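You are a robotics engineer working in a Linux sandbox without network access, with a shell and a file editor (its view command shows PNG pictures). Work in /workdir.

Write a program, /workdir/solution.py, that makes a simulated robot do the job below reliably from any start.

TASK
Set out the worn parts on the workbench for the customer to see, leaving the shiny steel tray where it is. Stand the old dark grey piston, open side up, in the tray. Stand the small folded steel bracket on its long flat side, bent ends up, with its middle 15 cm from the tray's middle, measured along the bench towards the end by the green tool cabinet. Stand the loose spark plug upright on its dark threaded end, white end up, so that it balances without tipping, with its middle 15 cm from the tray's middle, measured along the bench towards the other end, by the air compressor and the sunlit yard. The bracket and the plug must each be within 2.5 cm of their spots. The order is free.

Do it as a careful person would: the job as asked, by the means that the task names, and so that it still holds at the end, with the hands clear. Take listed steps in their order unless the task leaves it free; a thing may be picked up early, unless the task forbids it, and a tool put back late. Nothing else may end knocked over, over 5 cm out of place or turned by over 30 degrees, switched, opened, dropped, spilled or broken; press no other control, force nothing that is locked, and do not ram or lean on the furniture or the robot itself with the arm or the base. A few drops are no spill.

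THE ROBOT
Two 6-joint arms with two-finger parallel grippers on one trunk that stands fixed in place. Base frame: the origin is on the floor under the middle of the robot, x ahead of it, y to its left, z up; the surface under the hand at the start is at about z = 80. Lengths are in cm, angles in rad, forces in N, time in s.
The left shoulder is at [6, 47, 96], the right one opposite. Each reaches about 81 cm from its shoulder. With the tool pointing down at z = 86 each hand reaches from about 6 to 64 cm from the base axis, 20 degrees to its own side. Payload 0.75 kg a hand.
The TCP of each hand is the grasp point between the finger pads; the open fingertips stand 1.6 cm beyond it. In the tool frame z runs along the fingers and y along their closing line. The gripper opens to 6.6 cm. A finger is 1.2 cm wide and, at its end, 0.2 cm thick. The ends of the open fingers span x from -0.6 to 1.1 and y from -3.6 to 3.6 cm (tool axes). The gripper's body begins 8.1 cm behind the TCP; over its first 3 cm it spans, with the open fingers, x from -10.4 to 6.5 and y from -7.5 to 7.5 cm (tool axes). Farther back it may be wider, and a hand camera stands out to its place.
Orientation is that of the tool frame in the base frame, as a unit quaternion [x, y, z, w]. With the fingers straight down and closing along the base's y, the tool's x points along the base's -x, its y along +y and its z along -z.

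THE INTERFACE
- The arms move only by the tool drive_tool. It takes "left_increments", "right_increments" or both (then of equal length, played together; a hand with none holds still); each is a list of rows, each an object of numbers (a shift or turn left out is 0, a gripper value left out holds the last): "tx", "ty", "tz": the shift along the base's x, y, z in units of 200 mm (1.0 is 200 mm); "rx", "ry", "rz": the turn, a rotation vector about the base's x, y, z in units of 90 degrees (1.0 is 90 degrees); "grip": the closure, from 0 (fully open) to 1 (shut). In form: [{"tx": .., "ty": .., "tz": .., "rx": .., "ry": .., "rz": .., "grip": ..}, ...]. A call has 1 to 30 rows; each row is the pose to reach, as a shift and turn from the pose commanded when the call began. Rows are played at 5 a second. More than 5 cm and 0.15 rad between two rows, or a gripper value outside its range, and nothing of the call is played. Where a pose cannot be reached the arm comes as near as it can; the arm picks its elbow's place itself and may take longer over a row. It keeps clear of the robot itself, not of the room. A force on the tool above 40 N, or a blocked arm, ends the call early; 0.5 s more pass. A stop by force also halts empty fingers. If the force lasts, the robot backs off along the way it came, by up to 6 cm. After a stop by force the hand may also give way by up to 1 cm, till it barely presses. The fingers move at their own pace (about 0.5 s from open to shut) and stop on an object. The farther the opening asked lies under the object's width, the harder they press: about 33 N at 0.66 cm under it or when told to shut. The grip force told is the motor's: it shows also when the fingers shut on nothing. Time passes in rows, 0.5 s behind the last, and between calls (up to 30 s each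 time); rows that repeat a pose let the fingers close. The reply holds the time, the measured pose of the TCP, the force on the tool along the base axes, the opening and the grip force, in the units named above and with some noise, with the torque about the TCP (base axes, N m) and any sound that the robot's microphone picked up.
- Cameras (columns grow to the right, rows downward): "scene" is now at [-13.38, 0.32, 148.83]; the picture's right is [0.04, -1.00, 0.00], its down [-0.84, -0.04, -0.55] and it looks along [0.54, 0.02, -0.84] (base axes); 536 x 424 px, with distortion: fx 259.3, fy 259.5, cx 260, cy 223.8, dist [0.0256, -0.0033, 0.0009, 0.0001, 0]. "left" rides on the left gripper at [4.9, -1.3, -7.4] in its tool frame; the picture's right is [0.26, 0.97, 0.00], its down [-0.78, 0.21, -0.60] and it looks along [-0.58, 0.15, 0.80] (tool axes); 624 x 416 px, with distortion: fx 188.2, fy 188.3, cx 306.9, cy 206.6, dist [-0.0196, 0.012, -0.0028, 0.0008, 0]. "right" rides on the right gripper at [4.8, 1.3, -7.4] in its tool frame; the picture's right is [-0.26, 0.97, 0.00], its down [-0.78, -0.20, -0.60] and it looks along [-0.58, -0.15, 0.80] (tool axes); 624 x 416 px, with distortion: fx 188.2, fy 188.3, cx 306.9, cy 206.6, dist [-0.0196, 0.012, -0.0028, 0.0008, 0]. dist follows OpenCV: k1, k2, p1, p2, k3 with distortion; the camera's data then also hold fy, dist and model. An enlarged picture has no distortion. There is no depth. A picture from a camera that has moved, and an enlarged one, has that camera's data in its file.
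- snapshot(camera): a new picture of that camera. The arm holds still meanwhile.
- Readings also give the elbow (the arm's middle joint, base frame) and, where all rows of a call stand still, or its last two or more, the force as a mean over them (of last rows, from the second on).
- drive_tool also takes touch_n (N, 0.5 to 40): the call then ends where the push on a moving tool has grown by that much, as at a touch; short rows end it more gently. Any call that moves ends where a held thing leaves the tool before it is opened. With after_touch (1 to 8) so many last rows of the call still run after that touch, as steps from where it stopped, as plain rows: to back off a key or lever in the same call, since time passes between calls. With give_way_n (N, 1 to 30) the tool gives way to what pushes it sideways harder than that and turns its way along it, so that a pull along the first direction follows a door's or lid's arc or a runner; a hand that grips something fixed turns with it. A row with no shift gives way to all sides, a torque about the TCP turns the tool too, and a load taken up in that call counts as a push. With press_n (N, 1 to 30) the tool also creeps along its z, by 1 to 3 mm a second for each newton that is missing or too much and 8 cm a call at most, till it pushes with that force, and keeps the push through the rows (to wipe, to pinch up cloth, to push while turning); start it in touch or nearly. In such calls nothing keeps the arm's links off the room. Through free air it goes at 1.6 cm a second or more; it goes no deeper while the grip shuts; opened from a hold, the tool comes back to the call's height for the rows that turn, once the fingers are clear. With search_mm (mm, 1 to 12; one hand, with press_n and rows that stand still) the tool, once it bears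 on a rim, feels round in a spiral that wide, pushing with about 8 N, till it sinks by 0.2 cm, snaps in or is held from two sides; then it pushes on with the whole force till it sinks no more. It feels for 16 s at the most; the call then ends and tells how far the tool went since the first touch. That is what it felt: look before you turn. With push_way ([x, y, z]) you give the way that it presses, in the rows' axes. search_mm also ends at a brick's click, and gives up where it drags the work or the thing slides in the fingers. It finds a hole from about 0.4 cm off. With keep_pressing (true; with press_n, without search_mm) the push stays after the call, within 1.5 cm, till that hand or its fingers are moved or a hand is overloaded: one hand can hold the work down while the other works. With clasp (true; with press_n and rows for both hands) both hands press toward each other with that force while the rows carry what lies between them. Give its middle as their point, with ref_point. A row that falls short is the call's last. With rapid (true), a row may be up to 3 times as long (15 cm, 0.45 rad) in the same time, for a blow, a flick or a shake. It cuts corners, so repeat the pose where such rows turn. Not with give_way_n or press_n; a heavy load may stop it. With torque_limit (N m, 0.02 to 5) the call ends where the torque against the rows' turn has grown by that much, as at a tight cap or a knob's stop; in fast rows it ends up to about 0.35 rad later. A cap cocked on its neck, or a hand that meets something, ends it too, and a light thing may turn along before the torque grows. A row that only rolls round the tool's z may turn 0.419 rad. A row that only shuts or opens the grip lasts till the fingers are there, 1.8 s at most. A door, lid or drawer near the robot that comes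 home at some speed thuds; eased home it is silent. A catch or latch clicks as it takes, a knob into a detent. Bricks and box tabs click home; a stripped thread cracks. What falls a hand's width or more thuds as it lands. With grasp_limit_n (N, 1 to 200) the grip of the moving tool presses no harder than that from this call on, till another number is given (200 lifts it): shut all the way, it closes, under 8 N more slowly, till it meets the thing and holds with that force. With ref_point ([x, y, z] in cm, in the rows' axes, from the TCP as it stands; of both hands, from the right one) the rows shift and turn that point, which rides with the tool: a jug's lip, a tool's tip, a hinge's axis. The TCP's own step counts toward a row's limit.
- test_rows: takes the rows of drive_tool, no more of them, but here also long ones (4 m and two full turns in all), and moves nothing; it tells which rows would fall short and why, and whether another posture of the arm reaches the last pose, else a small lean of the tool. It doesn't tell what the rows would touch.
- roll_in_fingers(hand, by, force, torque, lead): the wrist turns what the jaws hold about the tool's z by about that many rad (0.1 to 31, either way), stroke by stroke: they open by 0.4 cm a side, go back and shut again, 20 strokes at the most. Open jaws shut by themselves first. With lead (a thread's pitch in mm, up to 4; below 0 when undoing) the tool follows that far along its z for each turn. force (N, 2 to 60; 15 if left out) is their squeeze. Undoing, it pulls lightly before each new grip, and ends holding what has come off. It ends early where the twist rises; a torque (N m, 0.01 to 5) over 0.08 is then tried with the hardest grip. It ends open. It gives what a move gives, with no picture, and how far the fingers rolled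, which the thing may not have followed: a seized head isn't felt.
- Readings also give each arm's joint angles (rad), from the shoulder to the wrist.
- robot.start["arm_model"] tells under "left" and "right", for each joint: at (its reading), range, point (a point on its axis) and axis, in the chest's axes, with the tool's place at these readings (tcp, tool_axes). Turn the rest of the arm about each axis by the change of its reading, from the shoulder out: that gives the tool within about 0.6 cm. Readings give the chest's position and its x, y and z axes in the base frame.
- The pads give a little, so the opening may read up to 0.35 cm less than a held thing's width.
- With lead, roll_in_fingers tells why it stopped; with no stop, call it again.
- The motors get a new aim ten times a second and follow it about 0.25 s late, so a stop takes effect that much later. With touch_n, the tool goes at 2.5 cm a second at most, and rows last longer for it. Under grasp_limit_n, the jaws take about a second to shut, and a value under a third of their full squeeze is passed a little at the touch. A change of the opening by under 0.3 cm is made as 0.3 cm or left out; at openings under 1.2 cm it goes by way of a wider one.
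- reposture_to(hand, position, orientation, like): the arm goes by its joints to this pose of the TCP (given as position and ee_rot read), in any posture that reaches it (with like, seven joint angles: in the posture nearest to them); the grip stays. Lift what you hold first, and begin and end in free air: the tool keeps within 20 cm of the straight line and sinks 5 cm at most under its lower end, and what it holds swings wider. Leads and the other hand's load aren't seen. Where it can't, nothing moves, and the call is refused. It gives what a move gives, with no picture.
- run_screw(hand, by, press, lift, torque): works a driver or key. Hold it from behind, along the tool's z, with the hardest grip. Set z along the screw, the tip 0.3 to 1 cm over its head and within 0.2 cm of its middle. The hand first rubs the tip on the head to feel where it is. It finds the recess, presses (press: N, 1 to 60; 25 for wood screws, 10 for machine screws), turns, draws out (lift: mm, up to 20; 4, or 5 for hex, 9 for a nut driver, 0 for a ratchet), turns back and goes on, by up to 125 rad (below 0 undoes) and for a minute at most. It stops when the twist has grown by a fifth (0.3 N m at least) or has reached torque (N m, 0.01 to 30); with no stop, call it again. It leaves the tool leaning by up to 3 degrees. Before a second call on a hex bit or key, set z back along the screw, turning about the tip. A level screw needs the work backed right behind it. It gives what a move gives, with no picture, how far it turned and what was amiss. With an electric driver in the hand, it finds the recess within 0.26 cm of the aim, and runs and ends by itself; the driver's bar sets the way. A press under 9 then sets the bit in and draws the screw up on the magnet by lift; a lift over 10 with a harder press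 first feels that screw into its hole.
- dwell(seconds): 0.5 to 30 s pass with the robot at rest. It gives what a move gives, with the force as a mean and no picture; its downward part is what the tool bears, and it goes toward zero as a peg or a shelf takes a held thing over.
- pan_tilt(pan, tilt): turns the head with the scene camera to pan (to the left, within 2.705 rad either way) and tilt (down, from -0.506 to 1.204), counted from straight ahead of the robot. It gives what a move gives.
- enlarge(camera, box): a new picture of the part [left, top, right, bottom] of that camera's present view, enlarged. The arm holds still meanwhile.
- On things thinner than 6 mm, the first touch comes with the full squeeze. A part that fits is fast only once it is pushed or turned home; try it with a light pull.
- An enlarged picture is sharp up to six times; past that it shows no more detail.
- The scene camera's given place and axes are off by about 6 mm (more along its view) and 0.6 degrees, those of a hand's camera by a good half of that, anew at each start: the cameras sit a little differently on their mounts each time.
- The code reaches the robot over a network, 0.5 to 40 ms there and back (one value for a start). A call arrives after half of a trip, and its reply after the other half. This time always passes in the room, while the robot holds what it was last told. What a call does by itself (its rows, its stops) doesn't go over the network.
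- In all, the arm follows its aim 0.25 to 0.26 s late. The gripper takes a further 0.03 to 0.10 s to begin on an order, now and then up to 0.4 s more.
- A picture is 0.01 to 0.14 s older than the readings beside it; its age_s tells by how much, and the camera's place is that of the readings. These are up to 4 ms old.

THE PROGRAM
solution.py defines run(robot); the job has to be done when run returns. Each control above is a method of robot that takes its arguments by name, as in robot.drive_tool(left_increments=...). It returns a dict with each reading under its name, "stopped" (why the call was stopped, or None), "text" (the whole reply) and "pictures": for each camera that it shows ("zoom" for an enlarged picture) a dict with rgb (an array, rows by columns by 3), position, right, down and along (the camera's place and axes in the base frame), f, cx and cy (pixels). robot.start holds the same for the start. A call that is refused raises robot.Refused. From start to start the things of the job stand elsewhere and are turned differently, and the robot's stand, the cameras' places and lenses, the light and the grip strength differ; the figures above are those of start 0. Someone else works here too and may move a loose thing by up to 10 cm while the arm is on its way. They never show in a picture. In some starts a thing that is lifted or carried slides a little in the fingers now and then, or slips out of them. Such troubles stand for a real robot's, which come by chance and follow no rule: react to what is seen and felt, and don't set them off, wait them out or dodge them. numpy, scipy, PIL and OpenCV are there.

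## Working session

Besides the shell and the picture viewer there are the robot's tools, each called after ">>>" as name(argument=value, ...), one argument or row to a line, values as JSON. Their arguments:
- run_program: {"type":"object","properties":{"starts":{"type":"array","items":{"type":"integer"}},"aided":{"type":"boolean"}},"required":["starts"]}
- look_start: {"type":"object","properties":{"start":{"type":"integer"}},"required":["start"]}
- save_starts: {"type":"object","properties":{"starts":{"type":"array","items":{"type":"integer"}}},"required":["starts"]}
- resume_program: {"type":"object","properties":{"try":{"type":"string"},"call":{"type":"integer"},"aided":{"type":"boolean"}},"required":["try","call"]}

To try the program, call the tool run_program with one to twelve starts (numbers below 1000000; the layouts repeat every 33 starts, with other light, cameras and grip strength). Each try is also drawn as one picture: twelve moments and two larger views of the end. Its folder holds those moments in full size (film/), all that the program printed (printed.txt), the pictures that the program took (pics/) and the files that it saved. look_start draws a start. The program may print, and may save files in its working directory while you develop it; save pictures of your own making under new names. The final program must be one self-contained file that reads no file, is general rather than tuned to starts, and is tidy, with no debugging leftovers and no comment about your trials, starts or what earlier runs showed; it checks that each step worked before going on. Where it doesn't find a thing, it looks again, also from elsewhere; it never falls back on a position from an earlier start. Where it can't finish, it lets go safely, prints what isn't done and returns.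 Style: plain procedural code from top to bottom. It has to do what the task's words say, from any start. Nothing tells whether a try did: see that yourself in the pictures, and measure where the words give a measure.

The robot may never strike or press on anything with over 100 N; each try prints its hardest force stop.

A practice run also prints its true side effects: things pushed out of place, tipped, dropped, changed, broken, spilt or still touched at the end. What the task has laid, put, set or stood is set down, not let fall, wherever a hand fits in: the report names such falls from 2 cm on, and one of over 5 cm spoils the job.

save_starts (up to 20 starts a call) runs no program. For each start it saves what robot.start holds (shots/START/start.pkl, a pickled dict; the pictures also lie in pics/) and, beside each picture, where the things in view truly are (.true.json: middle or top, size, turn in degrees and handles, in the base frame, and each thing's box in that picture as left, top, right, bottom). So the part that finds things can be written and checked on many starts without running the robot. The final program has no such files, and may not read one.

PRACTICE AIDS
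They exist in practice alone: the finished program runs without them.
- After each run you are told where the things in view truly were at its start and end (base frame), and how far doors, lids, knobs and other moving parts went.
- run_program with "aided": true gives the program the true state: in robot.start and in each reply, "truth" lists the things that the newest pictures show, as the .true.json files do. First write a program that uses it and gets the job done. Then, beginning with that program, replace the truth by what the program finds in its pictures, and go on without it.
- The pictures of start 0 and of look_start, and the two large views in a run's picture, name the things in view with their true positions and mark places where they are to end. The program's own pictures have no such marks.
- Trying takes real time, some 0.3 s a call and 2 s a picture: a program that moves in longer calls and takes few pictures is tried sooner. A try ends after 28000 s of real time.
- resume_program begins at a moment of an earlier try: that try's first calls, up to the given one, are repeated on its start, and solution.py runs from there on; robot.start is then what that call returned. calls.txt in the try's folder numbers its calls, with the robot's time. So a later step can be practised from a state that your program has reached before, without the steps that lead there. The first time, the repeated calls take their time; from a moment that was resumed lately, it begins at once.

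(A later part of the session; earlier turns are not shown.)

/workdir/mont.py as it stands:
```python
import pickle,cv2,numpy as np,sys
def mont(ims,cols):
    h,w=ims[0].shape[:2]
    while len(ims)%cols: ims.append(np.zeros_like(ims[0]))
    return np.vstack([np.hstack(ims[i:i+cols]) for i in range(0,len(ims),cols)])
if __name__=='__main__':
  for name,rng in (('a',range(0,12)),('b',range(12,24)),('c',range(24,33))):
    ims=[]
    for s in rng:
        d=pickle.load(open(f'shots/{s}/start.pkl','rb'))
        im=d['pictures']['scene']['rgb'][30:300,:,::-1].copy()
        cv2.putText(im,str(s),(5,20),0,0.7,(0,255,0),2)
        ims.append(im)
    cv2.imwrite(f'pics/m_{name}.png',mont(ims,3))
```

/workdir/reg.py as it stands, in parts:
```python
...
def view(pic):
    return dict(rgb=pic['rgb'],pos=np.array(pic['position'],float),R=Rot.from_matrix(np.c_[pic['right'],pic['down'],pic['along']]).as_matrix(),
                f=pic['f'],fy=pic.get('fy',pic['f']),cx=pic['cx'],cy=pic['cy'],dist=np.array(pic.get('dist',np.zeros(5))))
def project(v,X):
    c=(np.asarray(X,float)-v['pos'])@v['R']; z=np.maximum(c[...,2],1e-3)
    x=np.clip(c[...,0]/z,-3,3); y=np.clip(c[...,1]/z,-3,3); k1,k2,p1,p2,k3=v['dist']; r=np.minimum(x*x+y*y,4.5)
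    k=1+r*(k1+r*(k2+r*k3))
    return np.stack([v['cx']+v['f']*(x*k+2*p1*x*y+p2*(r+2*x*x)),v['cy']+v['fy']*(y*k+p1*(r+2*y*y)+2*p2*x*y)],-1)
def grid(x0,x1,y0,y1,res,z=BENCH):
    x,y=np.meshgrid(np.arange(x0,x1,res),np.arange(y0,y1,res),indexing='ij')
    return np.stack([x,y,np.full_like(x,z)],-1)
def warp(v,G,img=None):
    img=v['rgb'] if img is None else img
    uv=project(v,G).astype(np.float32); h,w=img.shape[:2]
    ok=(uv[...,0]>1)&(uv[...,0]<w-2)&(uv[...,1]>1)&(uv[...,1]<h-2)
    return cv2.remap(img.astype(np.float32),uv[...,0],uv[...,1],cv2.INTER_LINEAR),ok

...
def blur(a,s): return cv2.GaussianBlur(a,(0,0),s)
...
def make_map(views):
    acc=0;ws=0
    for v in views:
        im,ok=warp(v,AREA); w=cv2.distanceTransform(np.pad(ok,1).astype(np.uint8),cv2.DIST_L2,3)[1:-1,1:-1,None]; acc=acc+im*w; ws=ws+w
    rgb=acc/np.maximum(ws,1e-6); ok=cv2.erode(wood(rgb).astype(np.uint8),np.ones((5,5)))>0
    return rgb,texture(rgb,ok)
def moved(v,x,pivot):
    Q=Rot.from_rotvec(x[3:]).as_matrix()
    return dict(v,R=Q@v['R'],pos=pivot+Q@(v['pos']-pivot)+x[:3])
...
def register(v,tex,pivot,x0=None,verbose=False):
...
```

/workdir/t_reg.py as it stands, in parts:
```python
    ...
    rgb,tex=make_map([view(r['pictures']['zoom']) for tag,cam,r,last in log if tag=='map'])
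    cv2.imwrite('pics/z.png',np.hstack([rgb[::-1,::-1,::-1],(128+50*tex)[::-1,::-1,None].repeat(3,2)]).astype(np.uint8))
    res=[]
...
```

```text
left t 2.1 cmd [ 22  42 108] err [ 0.38 -0.11  0.49] rot [-1.   0.1  0.3] F [9.8, -3.6, 6.9] w 6.59 0.0 None []
right t 4.5 cmd [ 22 -42 108] err [0.19 0.03 0.62] rot [ 0.8  0.  -0.1] F [9.4, 4.0, 6.6] w 6.59 0.2 None []
right t 8.3 cmd [ 36.4 -13.   96.8] err [-0.28 -0.36  0.21] rot [0.2 0.  0.2] F [-10.7, -12.8, -3.6] w 6.59 0.0 None []
right t 9.8 cmd [ 36.4 -13.   87.8] err [-0.17 -0.23  0.77] rot [ 0.8 -0.6  0. ] F [2.0, 2.2, 6.0] w 6.59 0.0 None []
right t 13.5 cmd [ 36.4 -13.   87.8] err [-0.29 -0.24  0.5 ] rot [ 0.2  1.6 -0.2] F [-11.4, -13.0, -1.3] w 6.59 0.0 None []
right t 17.3 cmd [ 32 -28  95] err [-0.11  0.13 -0.14] rot [0.2 0.5 0.3] F [11.2, 9.3, -0.1] w 6.59 0.0 None []
right t 19.0 cmd [ 32. -28.  95.] err [-0.13  0.1  -0.15] rot [0.2 0.5 0.3] F [11.0, 9.2, 0.5] w 6.59 0.0 None []
right t 20.9 cmd [ 32. -28.  95.] err [-0.15  0.08 -0.17] rot [0.2 0.5 0.1] F [11.2, 7.8, 0.9] w 4.61 0.1 None []
right t 22.9 cmd [ 32. -28.  95.] err [-0.16  0.06 -0.17] rot [0.2 0.5 0.1] F [8.3, 8.1, 0.4] w 2.59 0.2 None []
right t 24.9 cmd [ 32. -28.  95.] err [-0.17  0.03 -0.17] rot [0.2 0.5 0.1] F [8.1, 7.2, 0.6] w 0.0 16.6 None []
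right t 26.6 cmd [ 22 -42 108] err [-0.13  0.21  0.12] rot [0.6 0.6 0. ] F [1.6, 1.7, -7.4] w 6.59 0.0 None []
left t 29.3 cmd [39.5 22.2 97. ] err [-0.42  0.31  0.1 ] rot [0.1 1.9 0.6] F [-12.9, 9.8, -3.3] w 6.59 0.0 None []
left t 30.8 cmd [39.5 22.2 88. ] err [0.05 0.   0.76] rot [-0.4  1.1  0.4] F [3.8, -2.1, 6.1] w 6.59 0.1 None []
left t 34.6 cmd [32 28 95] err [ 0.1  -0.06  0.  ] rot [-0.1  0.3 -0. ] F [13.2, -8.4, -0.9] w 6.59 0.1 None []
left t 36.3 cmd [32. 28. 95.] err [ 0.06 -0.04 -0.02] rot [0.  0.3 0. ] F [11.2, -7.9, -2.1] w 6.59 0.1 None []
left t 38.2 cmd [32. 28. 95.] err [-0.03 -0.04 -0.01] rot [-0.   0.6  0.1] F [9.4, -7.6, -2.0] w 4.61 0.0 None []
left t 40.2 cmd [32. 28. 95.] err [-0.06 -0.03  0.06] rot [-0.1  0.5  0.1] F [10.7, -7.0, 0.9] w 2.59 0.1 None []
left t 42.1 cmd [32. 28. 95.] err [-0.08 -0.01  0.04] rot [-0.1  0.5  0.1] F [10.9, -8.3, 1.4] w 0.0 16.2 None []
left t 43.9 cmd [ 22  42 108] err [ 0.06 -0.13  0.04] rot [-0.6  0.8 -0. ] F [0.6, -1.0, -9.7] w 6.59 0.1 None []

start 22: the program ran to its end; ended at 44 s after 48 calls; force stops 0; side effects: none; picture: runs/007_start22/film.png
truly, at the start (base frame, cm): old piston middle [42.6, 1.0, 81.8], turned 123.0 degrees; bolt dish top [54.5, -7.4, 80.4], turned -90.0 degrees; steel bracket middle [35.1, 15.2, 81.0], turned -90.0 degrees; workbench top [73.0, 17.5, 80.0], turned -90.0 degrees; old spark plug middle [36.4, -13.0, 80.8], turned -90.0 degrees; parts tray middle [54.5, -7.4, 81.2], turned -90.0 degrees; right bench drawer middle [38.9, -7.5, 67.0], slid to 0.0 (shut 0.0, open 34.0); scouring pad middle [80.0, -20.0, 81.0]; wire brush middle [76.0, -39.0, 82.0], turned -88.0 degrees
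truly, at the end (base frame, cm): old piston middle [42.6, 1.0, 81.8], turned 123.0 degrees; bolt dish top [54.5, -7.4, 80.4], turned -90.0 degrees; steel bracket middle [35.1, 15.2, 81.0], turned -90.0 degrees; workbench top [73.0, 17.5, 80.0], turned -90.0 degrees; old spark plug middle [36.4, -13.0, 80.8], turned -90.0 degrees; left bench drawer middle [38.9, 45.5, 67.0], slid to 0.0 (shut 0.0, open 34.0)
truly, parts that move: right bench drawer slides from 0 (shut) to 340 (open) mm: 0 at the start, 0 to 0 on the way, 0 at the end; left bench drawer slides from 0 (shut) to 340 (open) mm: 0 at the start, 0 to 0 on the way, 0 at the end
left t 2.4 cmd [ 22  42 108] err [ 0.23 -0.25  0.67] rot [-0.9  0.4 -0.1] F [8.1, -3.9, 5.3] w 6.6 0.1 None []
right t 4.5 cmd [ 22 -42 108] err [0.33 0.46 0.44] rot [ 0.6 -0.2 -0.1] F [7.8, 3.1, 6.3] w 6.6 0.0 None []
right t 8.2 cmd [ 36.4 -13.   96.8] err [-0.12 -0.28  0.36] rot [ 0.1 -0.1  0.2] F [-10.3, -12.7, -4.0] w 6.6 0.0 None []
right t 9.8 cmd [ 36.4 -13.   87.8] err [-0.02 -0.09  0.82] rot [ 0.3 -0.5  0.2] F [2.0, 0.9, 5.6] w 6.6 0.0 None []
right t 13.5 cmd [ 36.4 -13.   87.8] err [-0.22 -0.13  0.37] rot [ 0.3  1.3 -0.2] F [-10.7, -9.8, -0.1] w 6.6 0.1 None []
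right t 17.2 cmd [ 32 -28  95] err [ 0.06  0.2  -0.02] rot [-0.2  0.3 -0. ] F [11.2, 8.3, -0.9] w 6.6 0.1 None []
right t 19.0 cmd [ 32. -28.  95.] err [ 0.03  0.16 -0.03] rot [-0.2  0.3 -0. ] F [11.6, 8.4, -2.7] w 6.6 0.1 None []
right t 20.9 cmd [ 32. -28.  95.] err [ 0.01  0.11 -0.05] rot [-0.2  0.3 -0.1] F [10.9, 9.0, -0.6] w 4.6 0.0 None []
right t 22.8 cmd [ 32. -28.  95.] err [ 0.    0.09 -0.05] rot [-0.2  0.3 -0.1] F [9.3, 8.1, -1.3] w 2.6 0.0 None []
right t 24.8 cmd [ 32. -28.  95.] err [-0.02  0.07 -0.05] rot [-0.3  0.3 -0.1] F [9.4, 6.6, -0.3] w 0.0 25.6 None []
right t 26.5 cmd [ 22 -42 108] err [0.19 0.18 0.15] rot [0.2 0.6 0. ] F [1.7, 0.8, -7.3] w 6.6 0.0 None []
left t 29.2 cmd [35.1 15.2 97. ] err [-0.31  0.46  0.53] rot [-0.2  1.6  0.6] F [-8.0, 11.1, -2.3] w 6.6 0.1 None []
left t 30.7 cmd [35.1 15.2 88. ] err [-0.09  0.19  0.68] rot [-0.3  1.3  0.2] F [0.8, -2.4, 4.8] w 6.6 0.0 None []
left t 34.5 cmd [32 28 95] err [-0.11 -0.01 -0.02] rot [ 0.   0.7 -0.2] F [11.5, -8.6, 0.1] w 6.6 0.1 None []
left t 36.2 cmd [32. 28. 95.] err [-0.12  0.01 -0.03] rot [ 0.   0.7 -0.2] F [9.6, -8.5, 0.5] w 6.6 0.1 None []
left t 38.1 cmd [32. 28. 95.] err [-0.12  0.04 -0.02] rot [ 0.   0.7 -0.2] F [6.7, -5.0, -2.1] w 4.6 0.1 None []
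left t 40.0 cmd [32. 28. 95.] err [-0.15  0.03 -0.02] rot [ 0.   0.7 -0.2] F [7.3, -6.3, -1.1] w 2.6 0.2 None []
left t 41.9 cmd [32. 28. 95.] err [-0.14  0.04 -0.01] rot [ 0.   0.6 -0.2] F [5.7, -4.7, -1.4] w 0.0 26.0 None []
left t 43.7 cmd [ 22  42 108] err [-0.02  0.01  0.11] rot [-0.2  0.7 -0.2] F [2.1, -1.2, -7.2] w 6.6 0.0 None []
```

```bash
cd /workdir; python3 - <<'E'
import pickle
from reg import *
from mont import mont
st,log=pickle.load(open('runs/007_start2/log.pkl','rb'))
ims=[]
for tag,cam,r,last in log:
    if tag in('hplug_z','hbracket_z','tips0','tips0.6','tips1') :
        im=cv2.resize(r['pictures']['zoom']['rgb'][...,::-1],(624,416))
        if tag.startswith('tips'): im=(255*(im/255.)**0.6).astype(np.uint8)
        cv2.putText(im,tag,(5,18),0,0.6,(0,255,0),2); ims.append(im)
cv2.imwrite('pics/z.png',mont(ims,3))
E
```

```text
(no output)
```

View /workdir/pics/z.png

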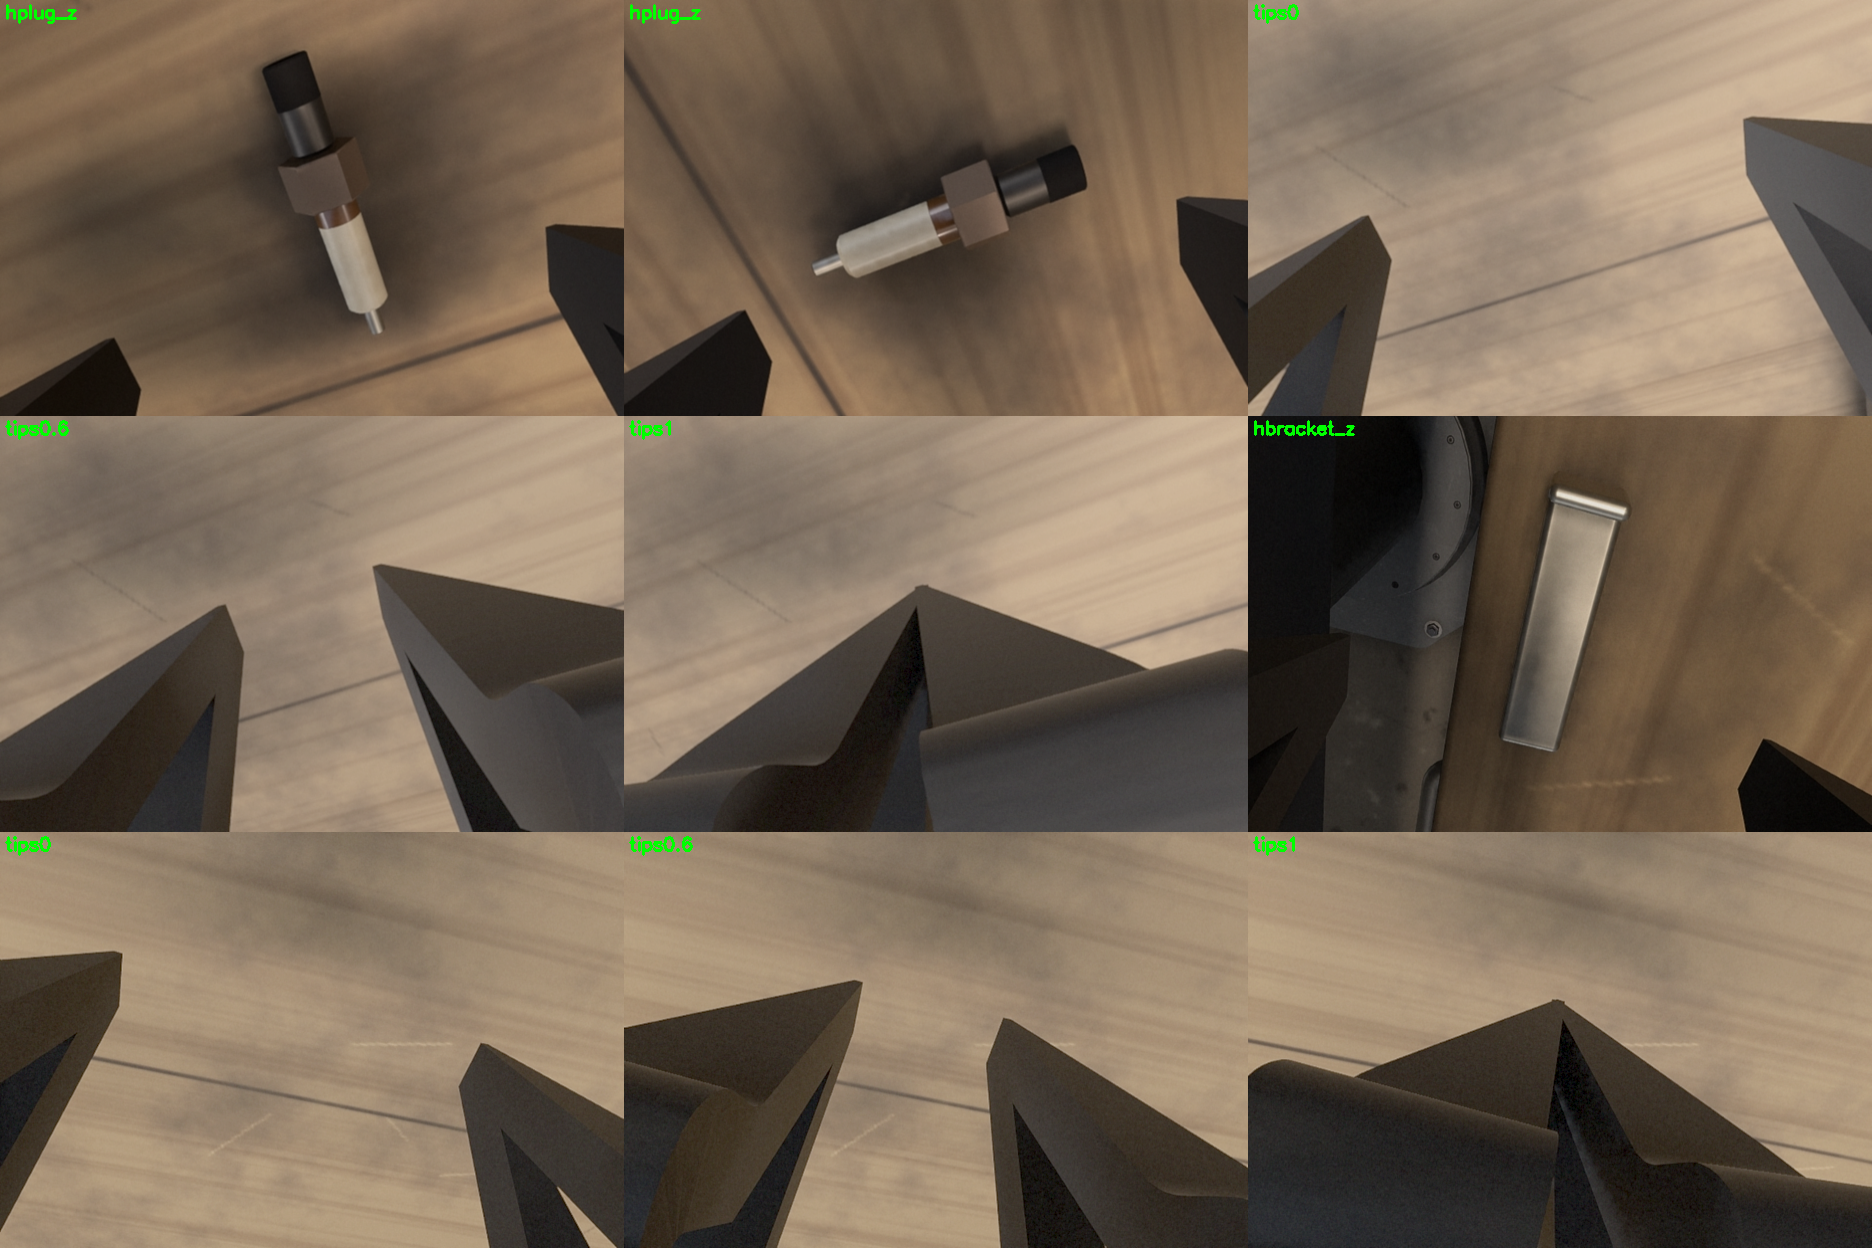

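```bash
cd /workdir; python3 - <<'E'
import pickle,glob
from reg import *
from mont import mont
np.set_printoptions(precision=2,suppress=True,linewidth=190)
# fingertip corners
def tips(v):
    g=blur(np.log(v['rgb'].astype(np.float32).mean(2)+6),1.0); bright=np.median(g[:80]); dark=np.percentile(g,10)
    m=(g<np.log((np.exp(bright)+np.exp(dark))/2)-0.15).astype(np.uint8); n,lab,stt,_=cv2.connectedComponentsWithStats(m)
    out=[]
    for i in np.argsort(-stt[1:,4])[:2]+1:
        yy,xx=np.nonzero(lab==i); out.append((xx,yy))
    out.sort(key=lambda a:a[0].mean()); res=[]
    for (xx,yy),s in zip(out,(1,-1)):
        k=np.argmax(s*xx*0.7-yy); res.append((xx[k],yy[k]))
    return np.array(res,float)
rows=[]
for d in sorted(glob.glob('runs/007_*')):
    st,log=pickle.load(open(d+'/log.pkl','rb')); obs={'left':[],'right':[]}; k=0
    for tag,cam,r,last in log:
        if tag.startswith('tips'):
            h='right' if k<4 else 'left'; k+=1
            if tag=='tips1': continue
            v=view(r['pictures']['zoom']); R=Rot.from_quat(last[h+'_ee_rot']).as_matrix(); p=np.array(last[h+'_position'])
            vt=dict(v,pos=R.T@(v['pos']-p),R=R.T@v['R']); obs[h].append((vt,last[h+'_grip_width'],tips(v)))
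    for h in obs:
        def f(x,use=slice(None)):
            return np.concatenate([(project(vt,[[x[0],x[1]-w/2-x[3],x[2]],[x[0],x[1]+w/2+x[3],x[2]]])-t).ravel() for vt,w,t in obs[h][use]])
        s=least_squares(f,[0.4,0,1.6,0]); s2=least_squares(lambda x:f(np.r_[x,0],slice(0,1)),[0.4,0,1.6])
        print(d[-7:],h[0],s.x,np.abs(s.fun).max().round(1),'open only',s2.x,np.abs(s2.fun).max().round(1),obs[h][0][0]['pos']); rows.append(s.x)
print(np.mean(rows,0),np.std(rows,0))
st,log=pickle.load(open('runs/007_start2/log.pkl','rb'))
rgb,tex=make_map([view(r['pictures']['zoom']) for tag,cam,r,last in log if tag=='map']); ims=[]
for i,(tag,cam,r,last) in enumerate(log):
    if tag in('hplug','hbracket'):
        p=np.array(last[cam+'_position']); x,n,sd=register(view(r['pictures'][cam]),tex,p); v=moved(view(log[i+1][2]['pictures']['zoom']),x,p)
    elif tag in('plug',): v=view(r['pictures']['zoom'])
    else: continue
    c=np.array([36.4,-13] if 'plug' in tag else [24.4,11.4])
    G=grid(c[0]-5,c[0]+5,c[1]-2.5,c[1]+2.5,0.0125,80.8) if 'plug' in tag else grid(c[0]-2.5,c[0]+2.5,c[1]-5,c[1]+5,0.0125,80.3)
    im=warp(v,G)[0].astype(np.uint8)[...,::-1]
    if 'plug' in tag: im=im.transpose(1,0,2)
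    im=(255*(im/255.)**0.7).astype(np.uint8).copy()
    for k in range(0,800,80): im[:,k]=im[:,k]//2+[0,100,0]; im[k%400]=im[k%400]//2+[0,100,0]
    ims.append(im[:400,:800])
cv2.imwrite('pics/z.png',mont(ims,2))
E
```

```text
_start1 l [ 0.59 -0.17  1.29  0.01] 1.9 open only [ 0.6  -0.18  1.29] 1.3 [ 4.77 -1.34 -7.41]
_start1 r [ 0.51 -0.28  1.77  0.02] 1.3 open only [ 0.55 -0.27  1.72] 1.0 [ 4.87  1.23 -7.22]
start10 l [ 1.15 -0.14  1.42  0.03] 2.6 open only [ 1.18 -0.18  1.36] 1.7 [ 4.98 -1.33 -7.4 ]
start10 r [ 0.76 -0.07  1.15  0.01] 1.7 open only [ 0.78 -0.08  1.11] 0.3 [ 4.87  1.31 -7.2 ]
start11 l [ 0.53 -0.02  1.76  0.02] 1.9 open only [ 0.55 -0.06  1.69] 1.6 [ 4.93 -1.34 -7.39]
start11 r [0.64 0.14 1.38 0.03] 1.3 open only [0.67 0.16 1.32] 0.4 [ 4.87  1.32 -7.23]
start13 l [ 0.58 -0.22  1.46  0.04] 1.0 open only [ 0.62 -0.25  1.36] 0.7 [ 4.83 -1.41 -7.39]
start13 r [1.04 0.15 1.42 0.02] 1.1 open only [1.05 0.16 1.38] 0.1 [ 4.9   1.3  -7.23]
start14 l [ 1.01 -0.19  1.3   0.04] 1.0 open only [ 1.05 -0.21  1.2 ] 0.2 [ 4.81 -1.24 -7.37]
start14 r [ 1.06 -0.04  1.57  0.03] 1.7 open only [ 1.11 -0.04  1.49] 0.8 [ 4.86  1.28 -7.28]
start17 l [ 1.47 -0.1   1.29  0.01] 3.0 open only [ 1.49 -0.11  1.27] 2.5 [ 4.83 -1.21 -7.4 ]
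start17 r [0.76 0.02 1.96 0.04] 2.3 open only [0.82 0.05 1.87] 0.9 [ 4.83  1.28 -7.18]
start19 l [ 0.91 -0.23  1.2   0.03] 1.4 open only [ 0.94 -0.23  1.12] 0.6 [ 4.81 -1.35 -7.4 ]
start19 r [ 0.42 -0.2   1.73  0.01] 2.0 open only [ 0.42 -0.17  1.68] 0.5 [ 4.84  1.29 -7.27]
_start2 l [ 0.82 -0.    2.04  0.04] 1.6 open only [ 0.87 -0.01  1.95] 0.6 [ 4.93 -1.25 -7.35]
_start2 r [0.91 0.24 1.61 0.01] 3.1 open only [0.94 0.26 1.59] 1.8 [ 4.84  1.32 -7.24]
start22 l [ 1.21 -0.11  1.15  0.01] 2.7 open only [ 1.24 -0.12  1.14] 1.5 [ 4.92 -1.35 -7.4 ]
start22 r [ 1.21 -0.05  1.63  0.04] 1.6 open only [ 1.26 -0.02  1.57] 0.2 [ 4.87  1.31 -7.2 ]
_start4 l [ 0.52 -0.18  1.55  0.01] 1.1 open only [ 0.54 -0.18  1.52] 0.7 [ 4.84 -1.38 -7.38]
_start4 r [0.77 0.18 1.63 0.04] 1.6 open only [0.81 0.18 1.55] 0.0 [ 4.89  1.3  -7.21]
_start5 l [ 1.19 -0.3   1.09  0.01] 1.2 open only [ 1.19 -0.31  1.05] 0.7 [ 4.86 -1.22 -7.4 ]
_start5 r [0.99 0.34 1.69 0.03] 1.9 open only [1.04 0.34 1.59] 1.1 [ 4.82  1.26 -7.26]
_start8 l [1.05 0.08 1.19 0.05] 1.6 open only [1.11 0.06 1.06] 1.7 [ 4.79 -1.25 -7.39]
_start8 r [ 1.35 -0.04  1.53  0.02] 1.6 open only [ 1.37 -0.01  1.5 ] 0.2 [ 4.85  1.3  -7.21]
[ 0.89 -0.05  1.49  0.02] [0.29 0.16 0.25 0.01]
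```

View /workdir/pics/z.png

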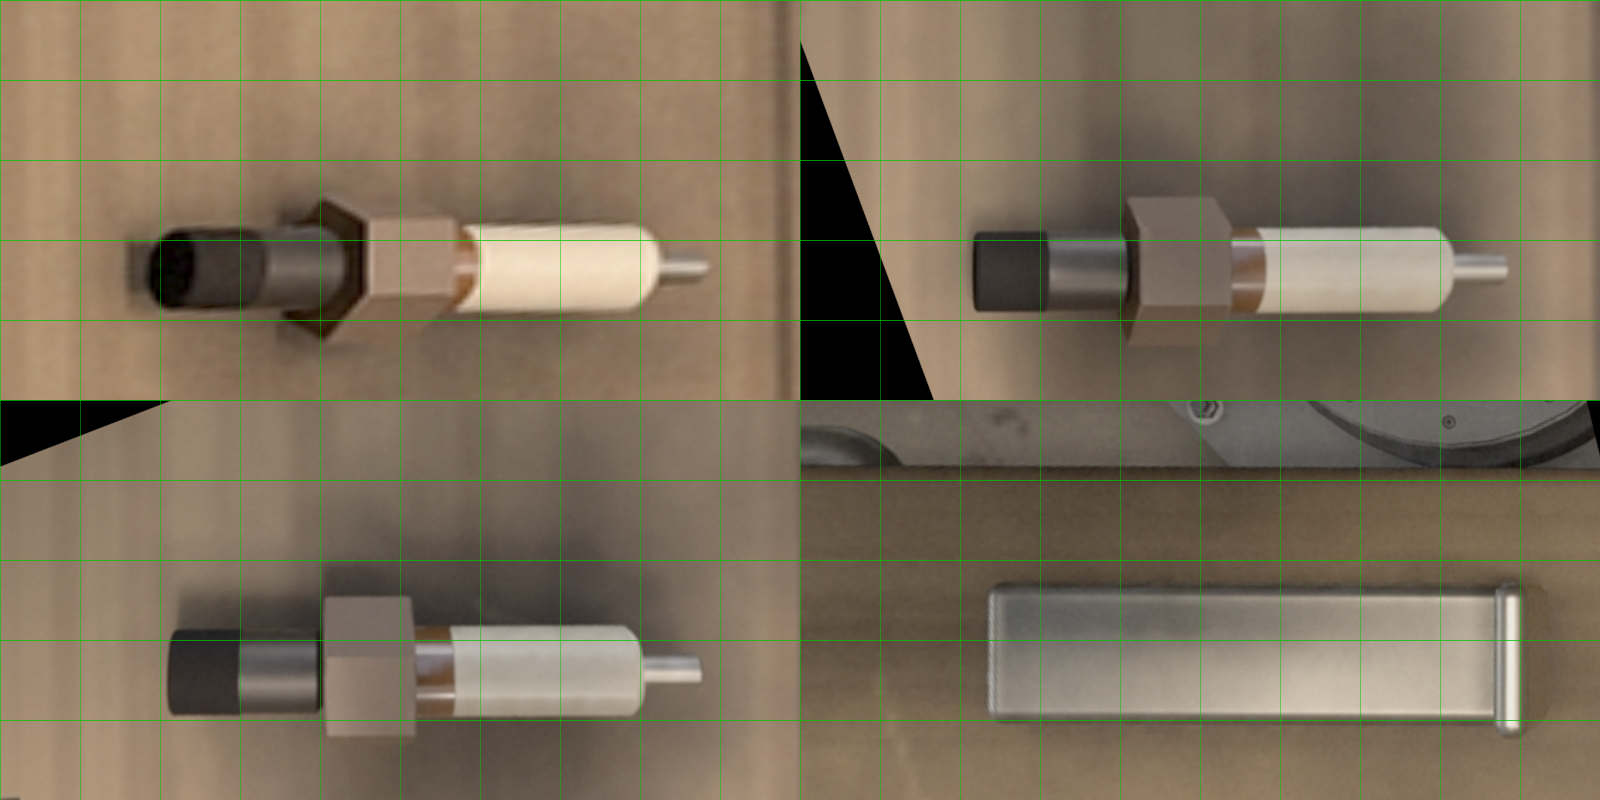

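```bash
mkdir -p /workdir/src; cd /workdir; cat > src/a_head.py <<'E'
"""Set out a piston, a bracket and a spark plug on the workbench.

The head camera maps the bench and finds the parts by their outlines. The arms' readings are too coarse for
such small parts, so each hand finds its true pose by matching the bench's grain and stains in its own
camera against that map. All lengths are in cm, in the frame of the map.
"""
import cv2
import numpy as np
from scipy.ndimage import map_coordinates
from scipy.optimize import least_squares, minimize
from scipy.spatial.transform import Rotation

BENCH = 80.0
UP = np.array([0.0, 0.0, 1.0])
CELL = 0.1                                  # size of a pixel of the map
MAP_CORNER = np.array([14.0, -54.0])
MAP_SIZE = (720, 1040)


class Setback(Exception):
    """A step did not work; the bench has to be looked at anew."""


# ---------------------------------------------------------------- geometry

def turn(axis, degrees):
    return Rotation.from_euler(axis, degrees, degrees=True).as_matrix()


def matrix(rotvec):
    return Rotation.from_rotvec(rotvec).as_matrix()


def rotvec(rot):
    return Rotation.from_matrix(rot).as_rotvec()


def frame(position, rot=np.eye(3)):
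    pose = np.eye(4)
    pose[:3, :3], pose[:3, 3] = rot, position
    return pose


def placed(pose, points):
    return np.asarray(points, float) @ pose[:3, :3].T + pose[:3, 3]


def nudged(pose, shift, spin=(0, 0, 0)):
    """The pose shifted, and turned about its own origin, along the base's axes."""
    return frame(pose[:3, 3] + shift, matrix(spin) @ pose[:3, :3])


def ring(radius, z, half_x=0.0, half_y=0.0):
    """A level circle, or a rectangle with round corners."""
    angle = (np.arange(24) + 0.5) * np.pi / 12
    c, s = np.cos(angle), np.sin(angle)
    return np.c_[radius * c + half_x * np.sign(c), radius * s + half_y * np.sign(s), np.full(24, z)]


def rod(radius, low, high):
    return np.vstack([ring(radius, low), ring(radius, high)])


def block(xs, ys, zs):
    return np.array([[x, y, z] for x in xs for y in ys for z in zs], float)


# ---------------------------------------------------------------- the things
# Each has its origin in the middle of the side that it is to stand on, z up. "solids" are convex pieces,
# "rims" further edges that show from above, "tones" points that look lighter (+1) or darker (-1) than wood.
# "rests" gives, for each way it can lie, its pose over a point of the bench and the step in which to try yaws.

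THINGS = {
    "tray": dict(
        solids=[np.vstack([ring(2.0, 2.5, 3.5, 6.0), ring(1.6, 0.2, 3.2, 5.7)])],
        rims=[ring(1.9, 2.5, 3.5, 6.0)], tones=[],
        rests={"upright": (frame([0, 0, 0]), 6)}),
    "piston": dict(
        solids=[rod(2.6, 0, 3.6)], rims=[ring(2.6, 3.6), ring(2.3, 3.6)],
        tones=[(x, y, 1.8, -1) for x, y, _ in ring(2.0, 0)[::3]],
        rests={"upright": (frame([0, 0, 0]), 360), "lying": (frame([-1.8, 0, 2.6], turn("y", 90)), 12)}),
    "bracket": dict(
        solids=[block((-3.35, 3.35), (-0.85, 0.85), (0.05, 0.25)), block((3.05, 3.35), (-0.85, 0.85), (0.05, 1.9))],
        rims=[], tones=[],
        rests={"upright": (frame([0, 0, 0]), 6)}),
    "plug": dict(
        solids=[rod(0.5, 0, 1.95), rod(0.85, 1.95, 3.05), rod(0.535, 3.05, 5.85), rod(0.15, 5.85, 6.6)], rims=[],
        tones=[(0, 0, 0.2, -1), (0, 0, 0.6, -1), (0, 0, 4.4, 1), (0, 0, 5.3, 1)],
        rests={"upright": (frame([0, 0, 0]), 360), "lying": (frame([-3.3, 0, 0.8], turn("y", 90)), 6)}),
}


def resting(name, rest, x, y, yaw, floor=BENCH):
    return frame([x, y, floor], turn("z", yaw)) @ THINGS[name]["rests"][rest][0]


E
cat > src/b_see.py <<'E'
# ---------------------------------------------------------------- pictures

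def as_view(picture):
    axes = Rotation.from_matrix(np.c_[picture["right"], picture["down"], picture["along"]]).as_matrix()
    return dict(rgb=picture["rgb"].astype(np.float32), pose=frame(picture["position"], axes),
                f=np.array([picture["f"], picture.get("fy", picture["f"])]),
                centre=np.array([picture["cx"], picture["cy"]]), dist=picture.get("dist", np.zeros(5)))


def project(view, points):
    local = (np.asarray(points, float) - view["pose"][:3, 3]) @ view["pose"][:3, :3]
    x, y = (np.clip(local[..., i] / np.maximum(local[..., 2], 1e-3), -4, 4) for i in (0, 1))
    k1, k2, p1, p2, k3 = view["dist"]
    r = np.minimum(x * x + y * y, 4.5)
    k = 1 + r * (k1 + r * (k2 + r * k3))
    bent = [x * k + 2 * p1 * x * y + p2 * (r + 2 * x * x), y * k + p1 * (r + 2 * y * y) + 2 * p2 * x * y]
    return view["centre"] + view["f"] * np.stack(bent, -1)


def blur(image, sigma):
    return cv2.GaussianBlur(image, (0, 0), sigma)


def shrink(mask, width):
    return cv2.erode(mask.astype(np.uint8), np.ones((width, width))) > 0


def map_points():
    cells = np.moveaxis(np.indices(MAP_SIZE), 0, -1)
    return np.dstack([MAP_CORNER + CELL * cells, np.full(MAP_SIZE, BENCH)])


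def flatten(view, points):
    """The picture laid out over these points of the bench, and where it covers them."""
    pixel = project(view, points).astype(np.float32)
    seen = np.all((pixel > 1) & (pixel < np.array(view["rgb"].shape[1::-1]) - 2), axis=-1)
    return cv2.remap(view["rgb"], pixel, None, cv2.INTER_LINEAR), seen


def wood_mask(rgb, seen):
    """Where a flattened picture shows bare wood, and the wood's log brightness."""
    colour = np.log(blur(rgb, 1.0) + 6)
    warmth, light = colour[..., 0] - colour[..., 2], colour.mean(2)
    sample = seen & (warmth >= np.percentile(warmth[seen], 75))
    level = np.median(light[sample])
    return seen & (warmth > 0.45 * np.median(warmth[sample])) & (light > level - 0.9) & (light < level + 0.5), level


def texture(rgb, mask):
    """The wood's fine pattern, free of shading, with the long grain toned down."""
    weight = mask.astype(np.float32)

    def mean(image, sigma):
        return blur(image * weight, sigma) / (blur(weight, sigma) + 1e-3)

    light = np.log(rgb.mean(2) + 6)
    fine = mean(light, 1.2) - mean(light, 7)
    fine -= 0.6 * cv2.GaussianBlur(fine * weight, (0, 1), 15) / (cv2.GaussianBlur(weight, (0, 1), 15) + 1e-3)
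    return np.clip(fine / np.sqrt(mean(fine * fine, 10) + 2e-5), -2.5, 2.5) * weight


def join_map(tiles):
    """One view of the bench, as if from the head camera's place straight down."""
    points, total, weights = map_points(), 0, 0
    for tile in tiles:
        rgb, seen = flatten(tile, points)
        weight = cv2.distanceTransform(np.pad(seen, 1).astype(np.uint8), cv2.DIST_L2, 3)[1:-1, 1:-1, None]
        total, weights = total + rgb * weight, weights + weight
    rgb = total / np.maximum(weights, 1e-6)
    wood, level = wood_mask(rgb, weights[..., 0] > 0)
    eye = tiles[0]["pose"][:3, 3]
    return dict(rgb=rgb, pose=frame(eye, [[0, 1, 0], [1, 0, 0], [0, 0, -1]]), f=np.full(2, (eye[2] - BENCH) / CELL),
                centre=(eye[:2] - MAP_CORNER)[::-1] / CELL, dist=np.zeros(5),
                wood=wood, level=level, texture=texture(rgb, shrink(wood, 5)))


# ---------------------------------------------------------------- finding things by their outlines

def edge_field(view, sigma):
    """Per pixel the edge's direction (as a doubled angle), long where the edge is clear, and the brightness."""
    colour = blur(np.log(view["rgb"] + 12), 0.8)
    gx, gy = (cv2.Sobel(colour, cv2.CV_32F, i, 1 - i, scale=1 / 8) for i in (1, 0))
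    norm = (gx * gx + gy * gy).sum(2) + 0.08 ** 2
    tone = np.tanh(2.5 * (np.log(view["rgb"] + 6).mean(2) - view["level"]))
    return [blur(a, sigma) for a in ((gx * gx - gy * gy).sum(2) / norm, 2 * (gx * gy).sum(2) / norm, tone)]


def outline(view, name, pose, count=48):
    """Pixels along a thing's outline and rims, their doubled normals, and their shares of the whole length."""
    thing = THINGS[name]
    faces_eye = (view["pose"][:3, 3] - placed(pose, [0, 0, thing["solids"][0][:, 2].max()])) @ pose[:3, 2] > 0
    shapes = thing["solids"] + (thing["rims"] if faces_eye else [])
    hulls = [cv2.convexHull(project(view, placed(pose, s)).astype(np.float32))[:, 0].astype(float) for s in shapes]
    sides = [np.roll(hull, -1, 0) - hull + 1e-9 for hull in hulls]
    lengths = [np.linalg.norm(side, axis=1) for side in sides]
    normals = [side[:, ::-1] * [1, -1] / length[:, None] for side, length in zip(sides, lengths)]
    pixels, doubled, shares = [], [], []
    for i, (hull, side, length, normal) in enumerate(zip(hulls, sides, lengths, normals)):
        ends = np.cumsum(length)
        way = (np.arange(count) + 0.5) * ends[-1] / count
        k = np.searchsorted(ends, way)
        pixel = hull[k] + side[k] * (1 - (ends[k] - way) / length[k])[:, None]
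        share = np.full(count, ends[-1])
        for j in range(len(thing["solids"])):
            if j != i < len(thing["solids"]):
                outside = (pixel @ normals[j].T - (hulls[j] * normals[j]).sum(1)).max(1)
                share *= np.clip(outside + 0.7, 0, 1)
        pixels.append(pixel)
        doubled.append(np.c_[normal[k, 0] ** 2 - normal[k, 1] ** 2, 2 * normal[k, 0] * normal[k, 1]])
        shares.append(share)
    shares = np.concatenate(shares)
    return np.vstack(pixels), np.vstack(doubled), shares / (shares.sum() + 1e-9)


def likeness(view, field, name, pose, shifts=np.zeros((1, 2)), order=1):
    """How well the picture shows the thing in this pose (up to 1), for each shift in pixels."""
    def read(image, pixels):
        return map_coordinates(image, (pixels + shifts[:, None]).T[::-1], order=order).T

    pixels, doubled, shares = outline(view, name, pose)
    pixels, doubled, shares = (a[shares > 0] for a in (pixels, doubled, shares))
    score = (read(field[0], pixels) * doubled[:, 0] + read(field[1], pixels) * doubled[:, 1]) @ shares
    tones = np.array(THINGS[name]["tones"])
    if len(tones):
        score = 0.75 * score + 0.25 * read(field[2], project(view, placed(pose, tones[:, :3]))) @ tones[:, 3] / len(tones)
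    return score


def fit(views, name, pose_of, steps, sigmas=(2.5, 1.0)):
    """The numbers for pose_of under which the views show the thing best, and the likeness in each view."""
    x = np.zeros(len(steps))
    for sigma in sigmas:
        fields = [edge_field(view, sigma) for view in views]

        def scores(x):
            return [likeness(view, field, name, pose_of(x))[0] for view, field in zip(views, fields)]

        simplex = np.vstack([x, x + np.diag(steps) * sigma / 2.5])
        x = minimize(lambda x: -sum(scores(x)), x, method="Nelder-Mead",
                     options=dict(initial_simplex=simplex, xatol=0.02, fatol=1e-3, maxfev=80 * len(x))).x
    return x, scores(x)


def cut_out(view, pose, size):
    """The part of a view around a pose."""
    corners = project(view, pose[:3, 3] + block(*[(-size, size)] * 2, (0, size / 2)))
    limit = np.array(view["rgb"].shape[1::-1])
    low = np.clip(corners.min(0), 0, limit - 8).astype(int)
    high = np.clip(corners.max(0), low + 8, limit).astype(int)
    return dict(view, rgb=view["rgb"][low[1]:high[1], low[0]:high[0]], centre=view["centre"] - low)


def refine(view, name, guess, sigmas=(2.5, 1.0)):
    """A sighting (rest, place, floor) brought into line with the view."""
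    def pose_of(x):
        return resting(name, guess["rest"], *(guess["place"] + x), guess["floor"])

    x, (score,) = fit([cut_out(view, pose_of(np.zeros(3)), 11)], name, pose_of, [0.3, 0.3, 4], sigmas)
    return dict(guess, place=guess["place"] + x, pose=pose_of(x), score=score)


def odd_spots(bench_map):
    """Points on a coarse grid near which the bench shows something that is not wood."""
    _, labels, stats, _ = cv2.connectedComponentsWithStats(bench_map["wood"].astype(np.uint8))
    wood = np.isin(labels, 1 + np.flatnonzero(stats[1:, 4] > 0.1 * stats[1:, 4].max()))
    top = cv2.fillConvexPoly(np.zeros(MAP_SIZE, np.uint8), cv2.convexHull(cv2.findNonZero(wood.astype(np.uint8))), 1)
    odd = shrink(shrink(top, 9) & ~bench_map["wood"], 3)
    near = cv2.dilate(odd.astype(np.uint8), np.ones((55, 55)))
    spots = map_points()[20::40, 20::40][near[20::40, 20::40] > 0]
    return [s for s in spots if min(np.linalg.norm(s - shoulder) for shoulder in SHOULDER.values()) < 78]


def search(bench_map, field, name, spots, floor_at):
    """The best sighting of a thing near any of the spots."""
    shifts = np.mgrid[-21:22:3, -21:22:3].reshape(2, -1).T
    guesses = []
    for x, y, _ in spots:
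        for rest, (_, step) in THINGS[name]["rests"].items():
            yaws = range(0, 180 if name == "tray" else 360, step)
            floor = floor_at(x, y)
            scores = np.array([likeness(bench_map, field, name, resting(name, rest, x, y, yaw, floor), shifts, 0)
                               for yaw in yaws])
            for i in {scores.max(1).argmax(), (scores.max(1).argmax() + len(yaws) // 2) % len(yaws)}:
                place = np.r_[[x, y] + CELL * shifts[scores[i].argmax(), ::-1], yaws[i]]
                guesses.append(dict(rest=rest, place=place, floor=floor_at(*place[:2]), score=scores[i].max()))
    best = sorted(guesses, key=lambda guess: -guess["score"])[:6]
    return sorted((refine(bench_map, name, guess) for guess in best), key=lambda guess: -guess["score"])


E
cat > t_find.py <<'E'
import pickle,sys,time,glob
src=open('src/a_head.py').read()+open('src/b_see.py').read(); exec(src)
SHOULDER={'left':np.array([6.,47,96]),'right':np.array([6.,-47,96])}
from mont import mont
np.set_printoptions(precision=2,suppress=True,linewidth=190)
N={'tray':'parts tray','piston':'old piston','bracket':'steel bracket','plug':'old spark plug'}
ims=[]
for d in sys.argv[1:]:
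    st,log=pickle.load(open(d+'/log.pkl','rb')); tr=pickle.load(open(d+'/moves.pkl','rb'))[1]
    t=time.time(); M=join_map([as_view(r['pictures']['zoom']) for tag,cam,r,last in log if tag=='map'])
    spots=odd_spots(M); F=edge_field(M,2.0); out=f'{d[5:]} n{len(spots)}'
    for n in N:
        c=search(M,F,n,spots,lambda x,y:BENCH); b=c[0]
        others=[g['score'] for g in c if np.linalg.norm(g['place'][:2]-b['place'][:2])>1 or (n in('bracket','plug') and abs((g['place'][2]-b['place'][2]+180)%360-180)>20) or g['rest']!=b['rest']]
        out+=f" | {n} {b['rest'][0]} {b['place'][:2]-tr[N[n]]['centre'][:2]} {b['place'][2]:.0f} s{b['score']:.2f}/{max(others+[0]):.2f}"
        v=cut_out(M,b['pose'],10 if n=='tray' else 5.5); k=300/v['rgb'].shape[1]; im=cv2.resize(v['rgb'][...,::-1].astype(np.uint8),None,fx=k,fy=k,interpolation=cv2.INTER_CUBIC)
        p,_,s=outline(v,n,b['pose'])
        for q in p[s>0]: cv2.circle(im,tuple(((q+0.5)*k-0.5).round().astype(int).tolist()),1,(0,255,0),-1)
        c=np.zeros((330,300,3),np.uint8); c[:min(330,len(im))]=im[:330,:300]; ims.append(c)
    print(out,round(time.time()-t,1))
cv2.imwrite('pics/z.png',mont(ims[:12],6))
E
python3 t_find.py runs/006_start0 runs/007_start1 runs/007_start2 runs/006_start7
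```

```text
006_start0 n83 | tray u [-1.42  1.7 ] 1 s0.69/0.47 | piston u [-1.25  1.4 ] 20 s0.75/0.65 | bracket u [-1.27  1.25] 91 s0.69/0.62 | plug l [-1.1   1.53] 0 s0.65/0.43 26.3
007_start1 n65 | tray u [-0.88  0.39] 1 s0.74/0.37 | piston u [-0.86  0.17] 18 s0.76/0.64 | bracket u [-0.73  0.34] 90 s0.66/0.60 | plug l [-0.76  0.18] 1 s0.67/0.44 20.7
007_start2 n77 | tray u [0.41 0.82] -0 s0.70/0.43 | piston u [0.53 0.76] -15 s0.78/0.71 | bracket u [-0.98  0.81] 90 s0.64/0.59 | plug l [0.31 0.87] 0 s0.65/0.46 22.6
006_start7 n85 | tray u [-0.55 -0.52] 1 s0.74/0.47 | piston u [-0.58 -0.57] -10 s0.79/0.77 | bracket u [-0.73 -0.34] 90 s0.67/0.65 | plug l [-0.72 -0.75] 0 s0.65/0.46 22.9
```

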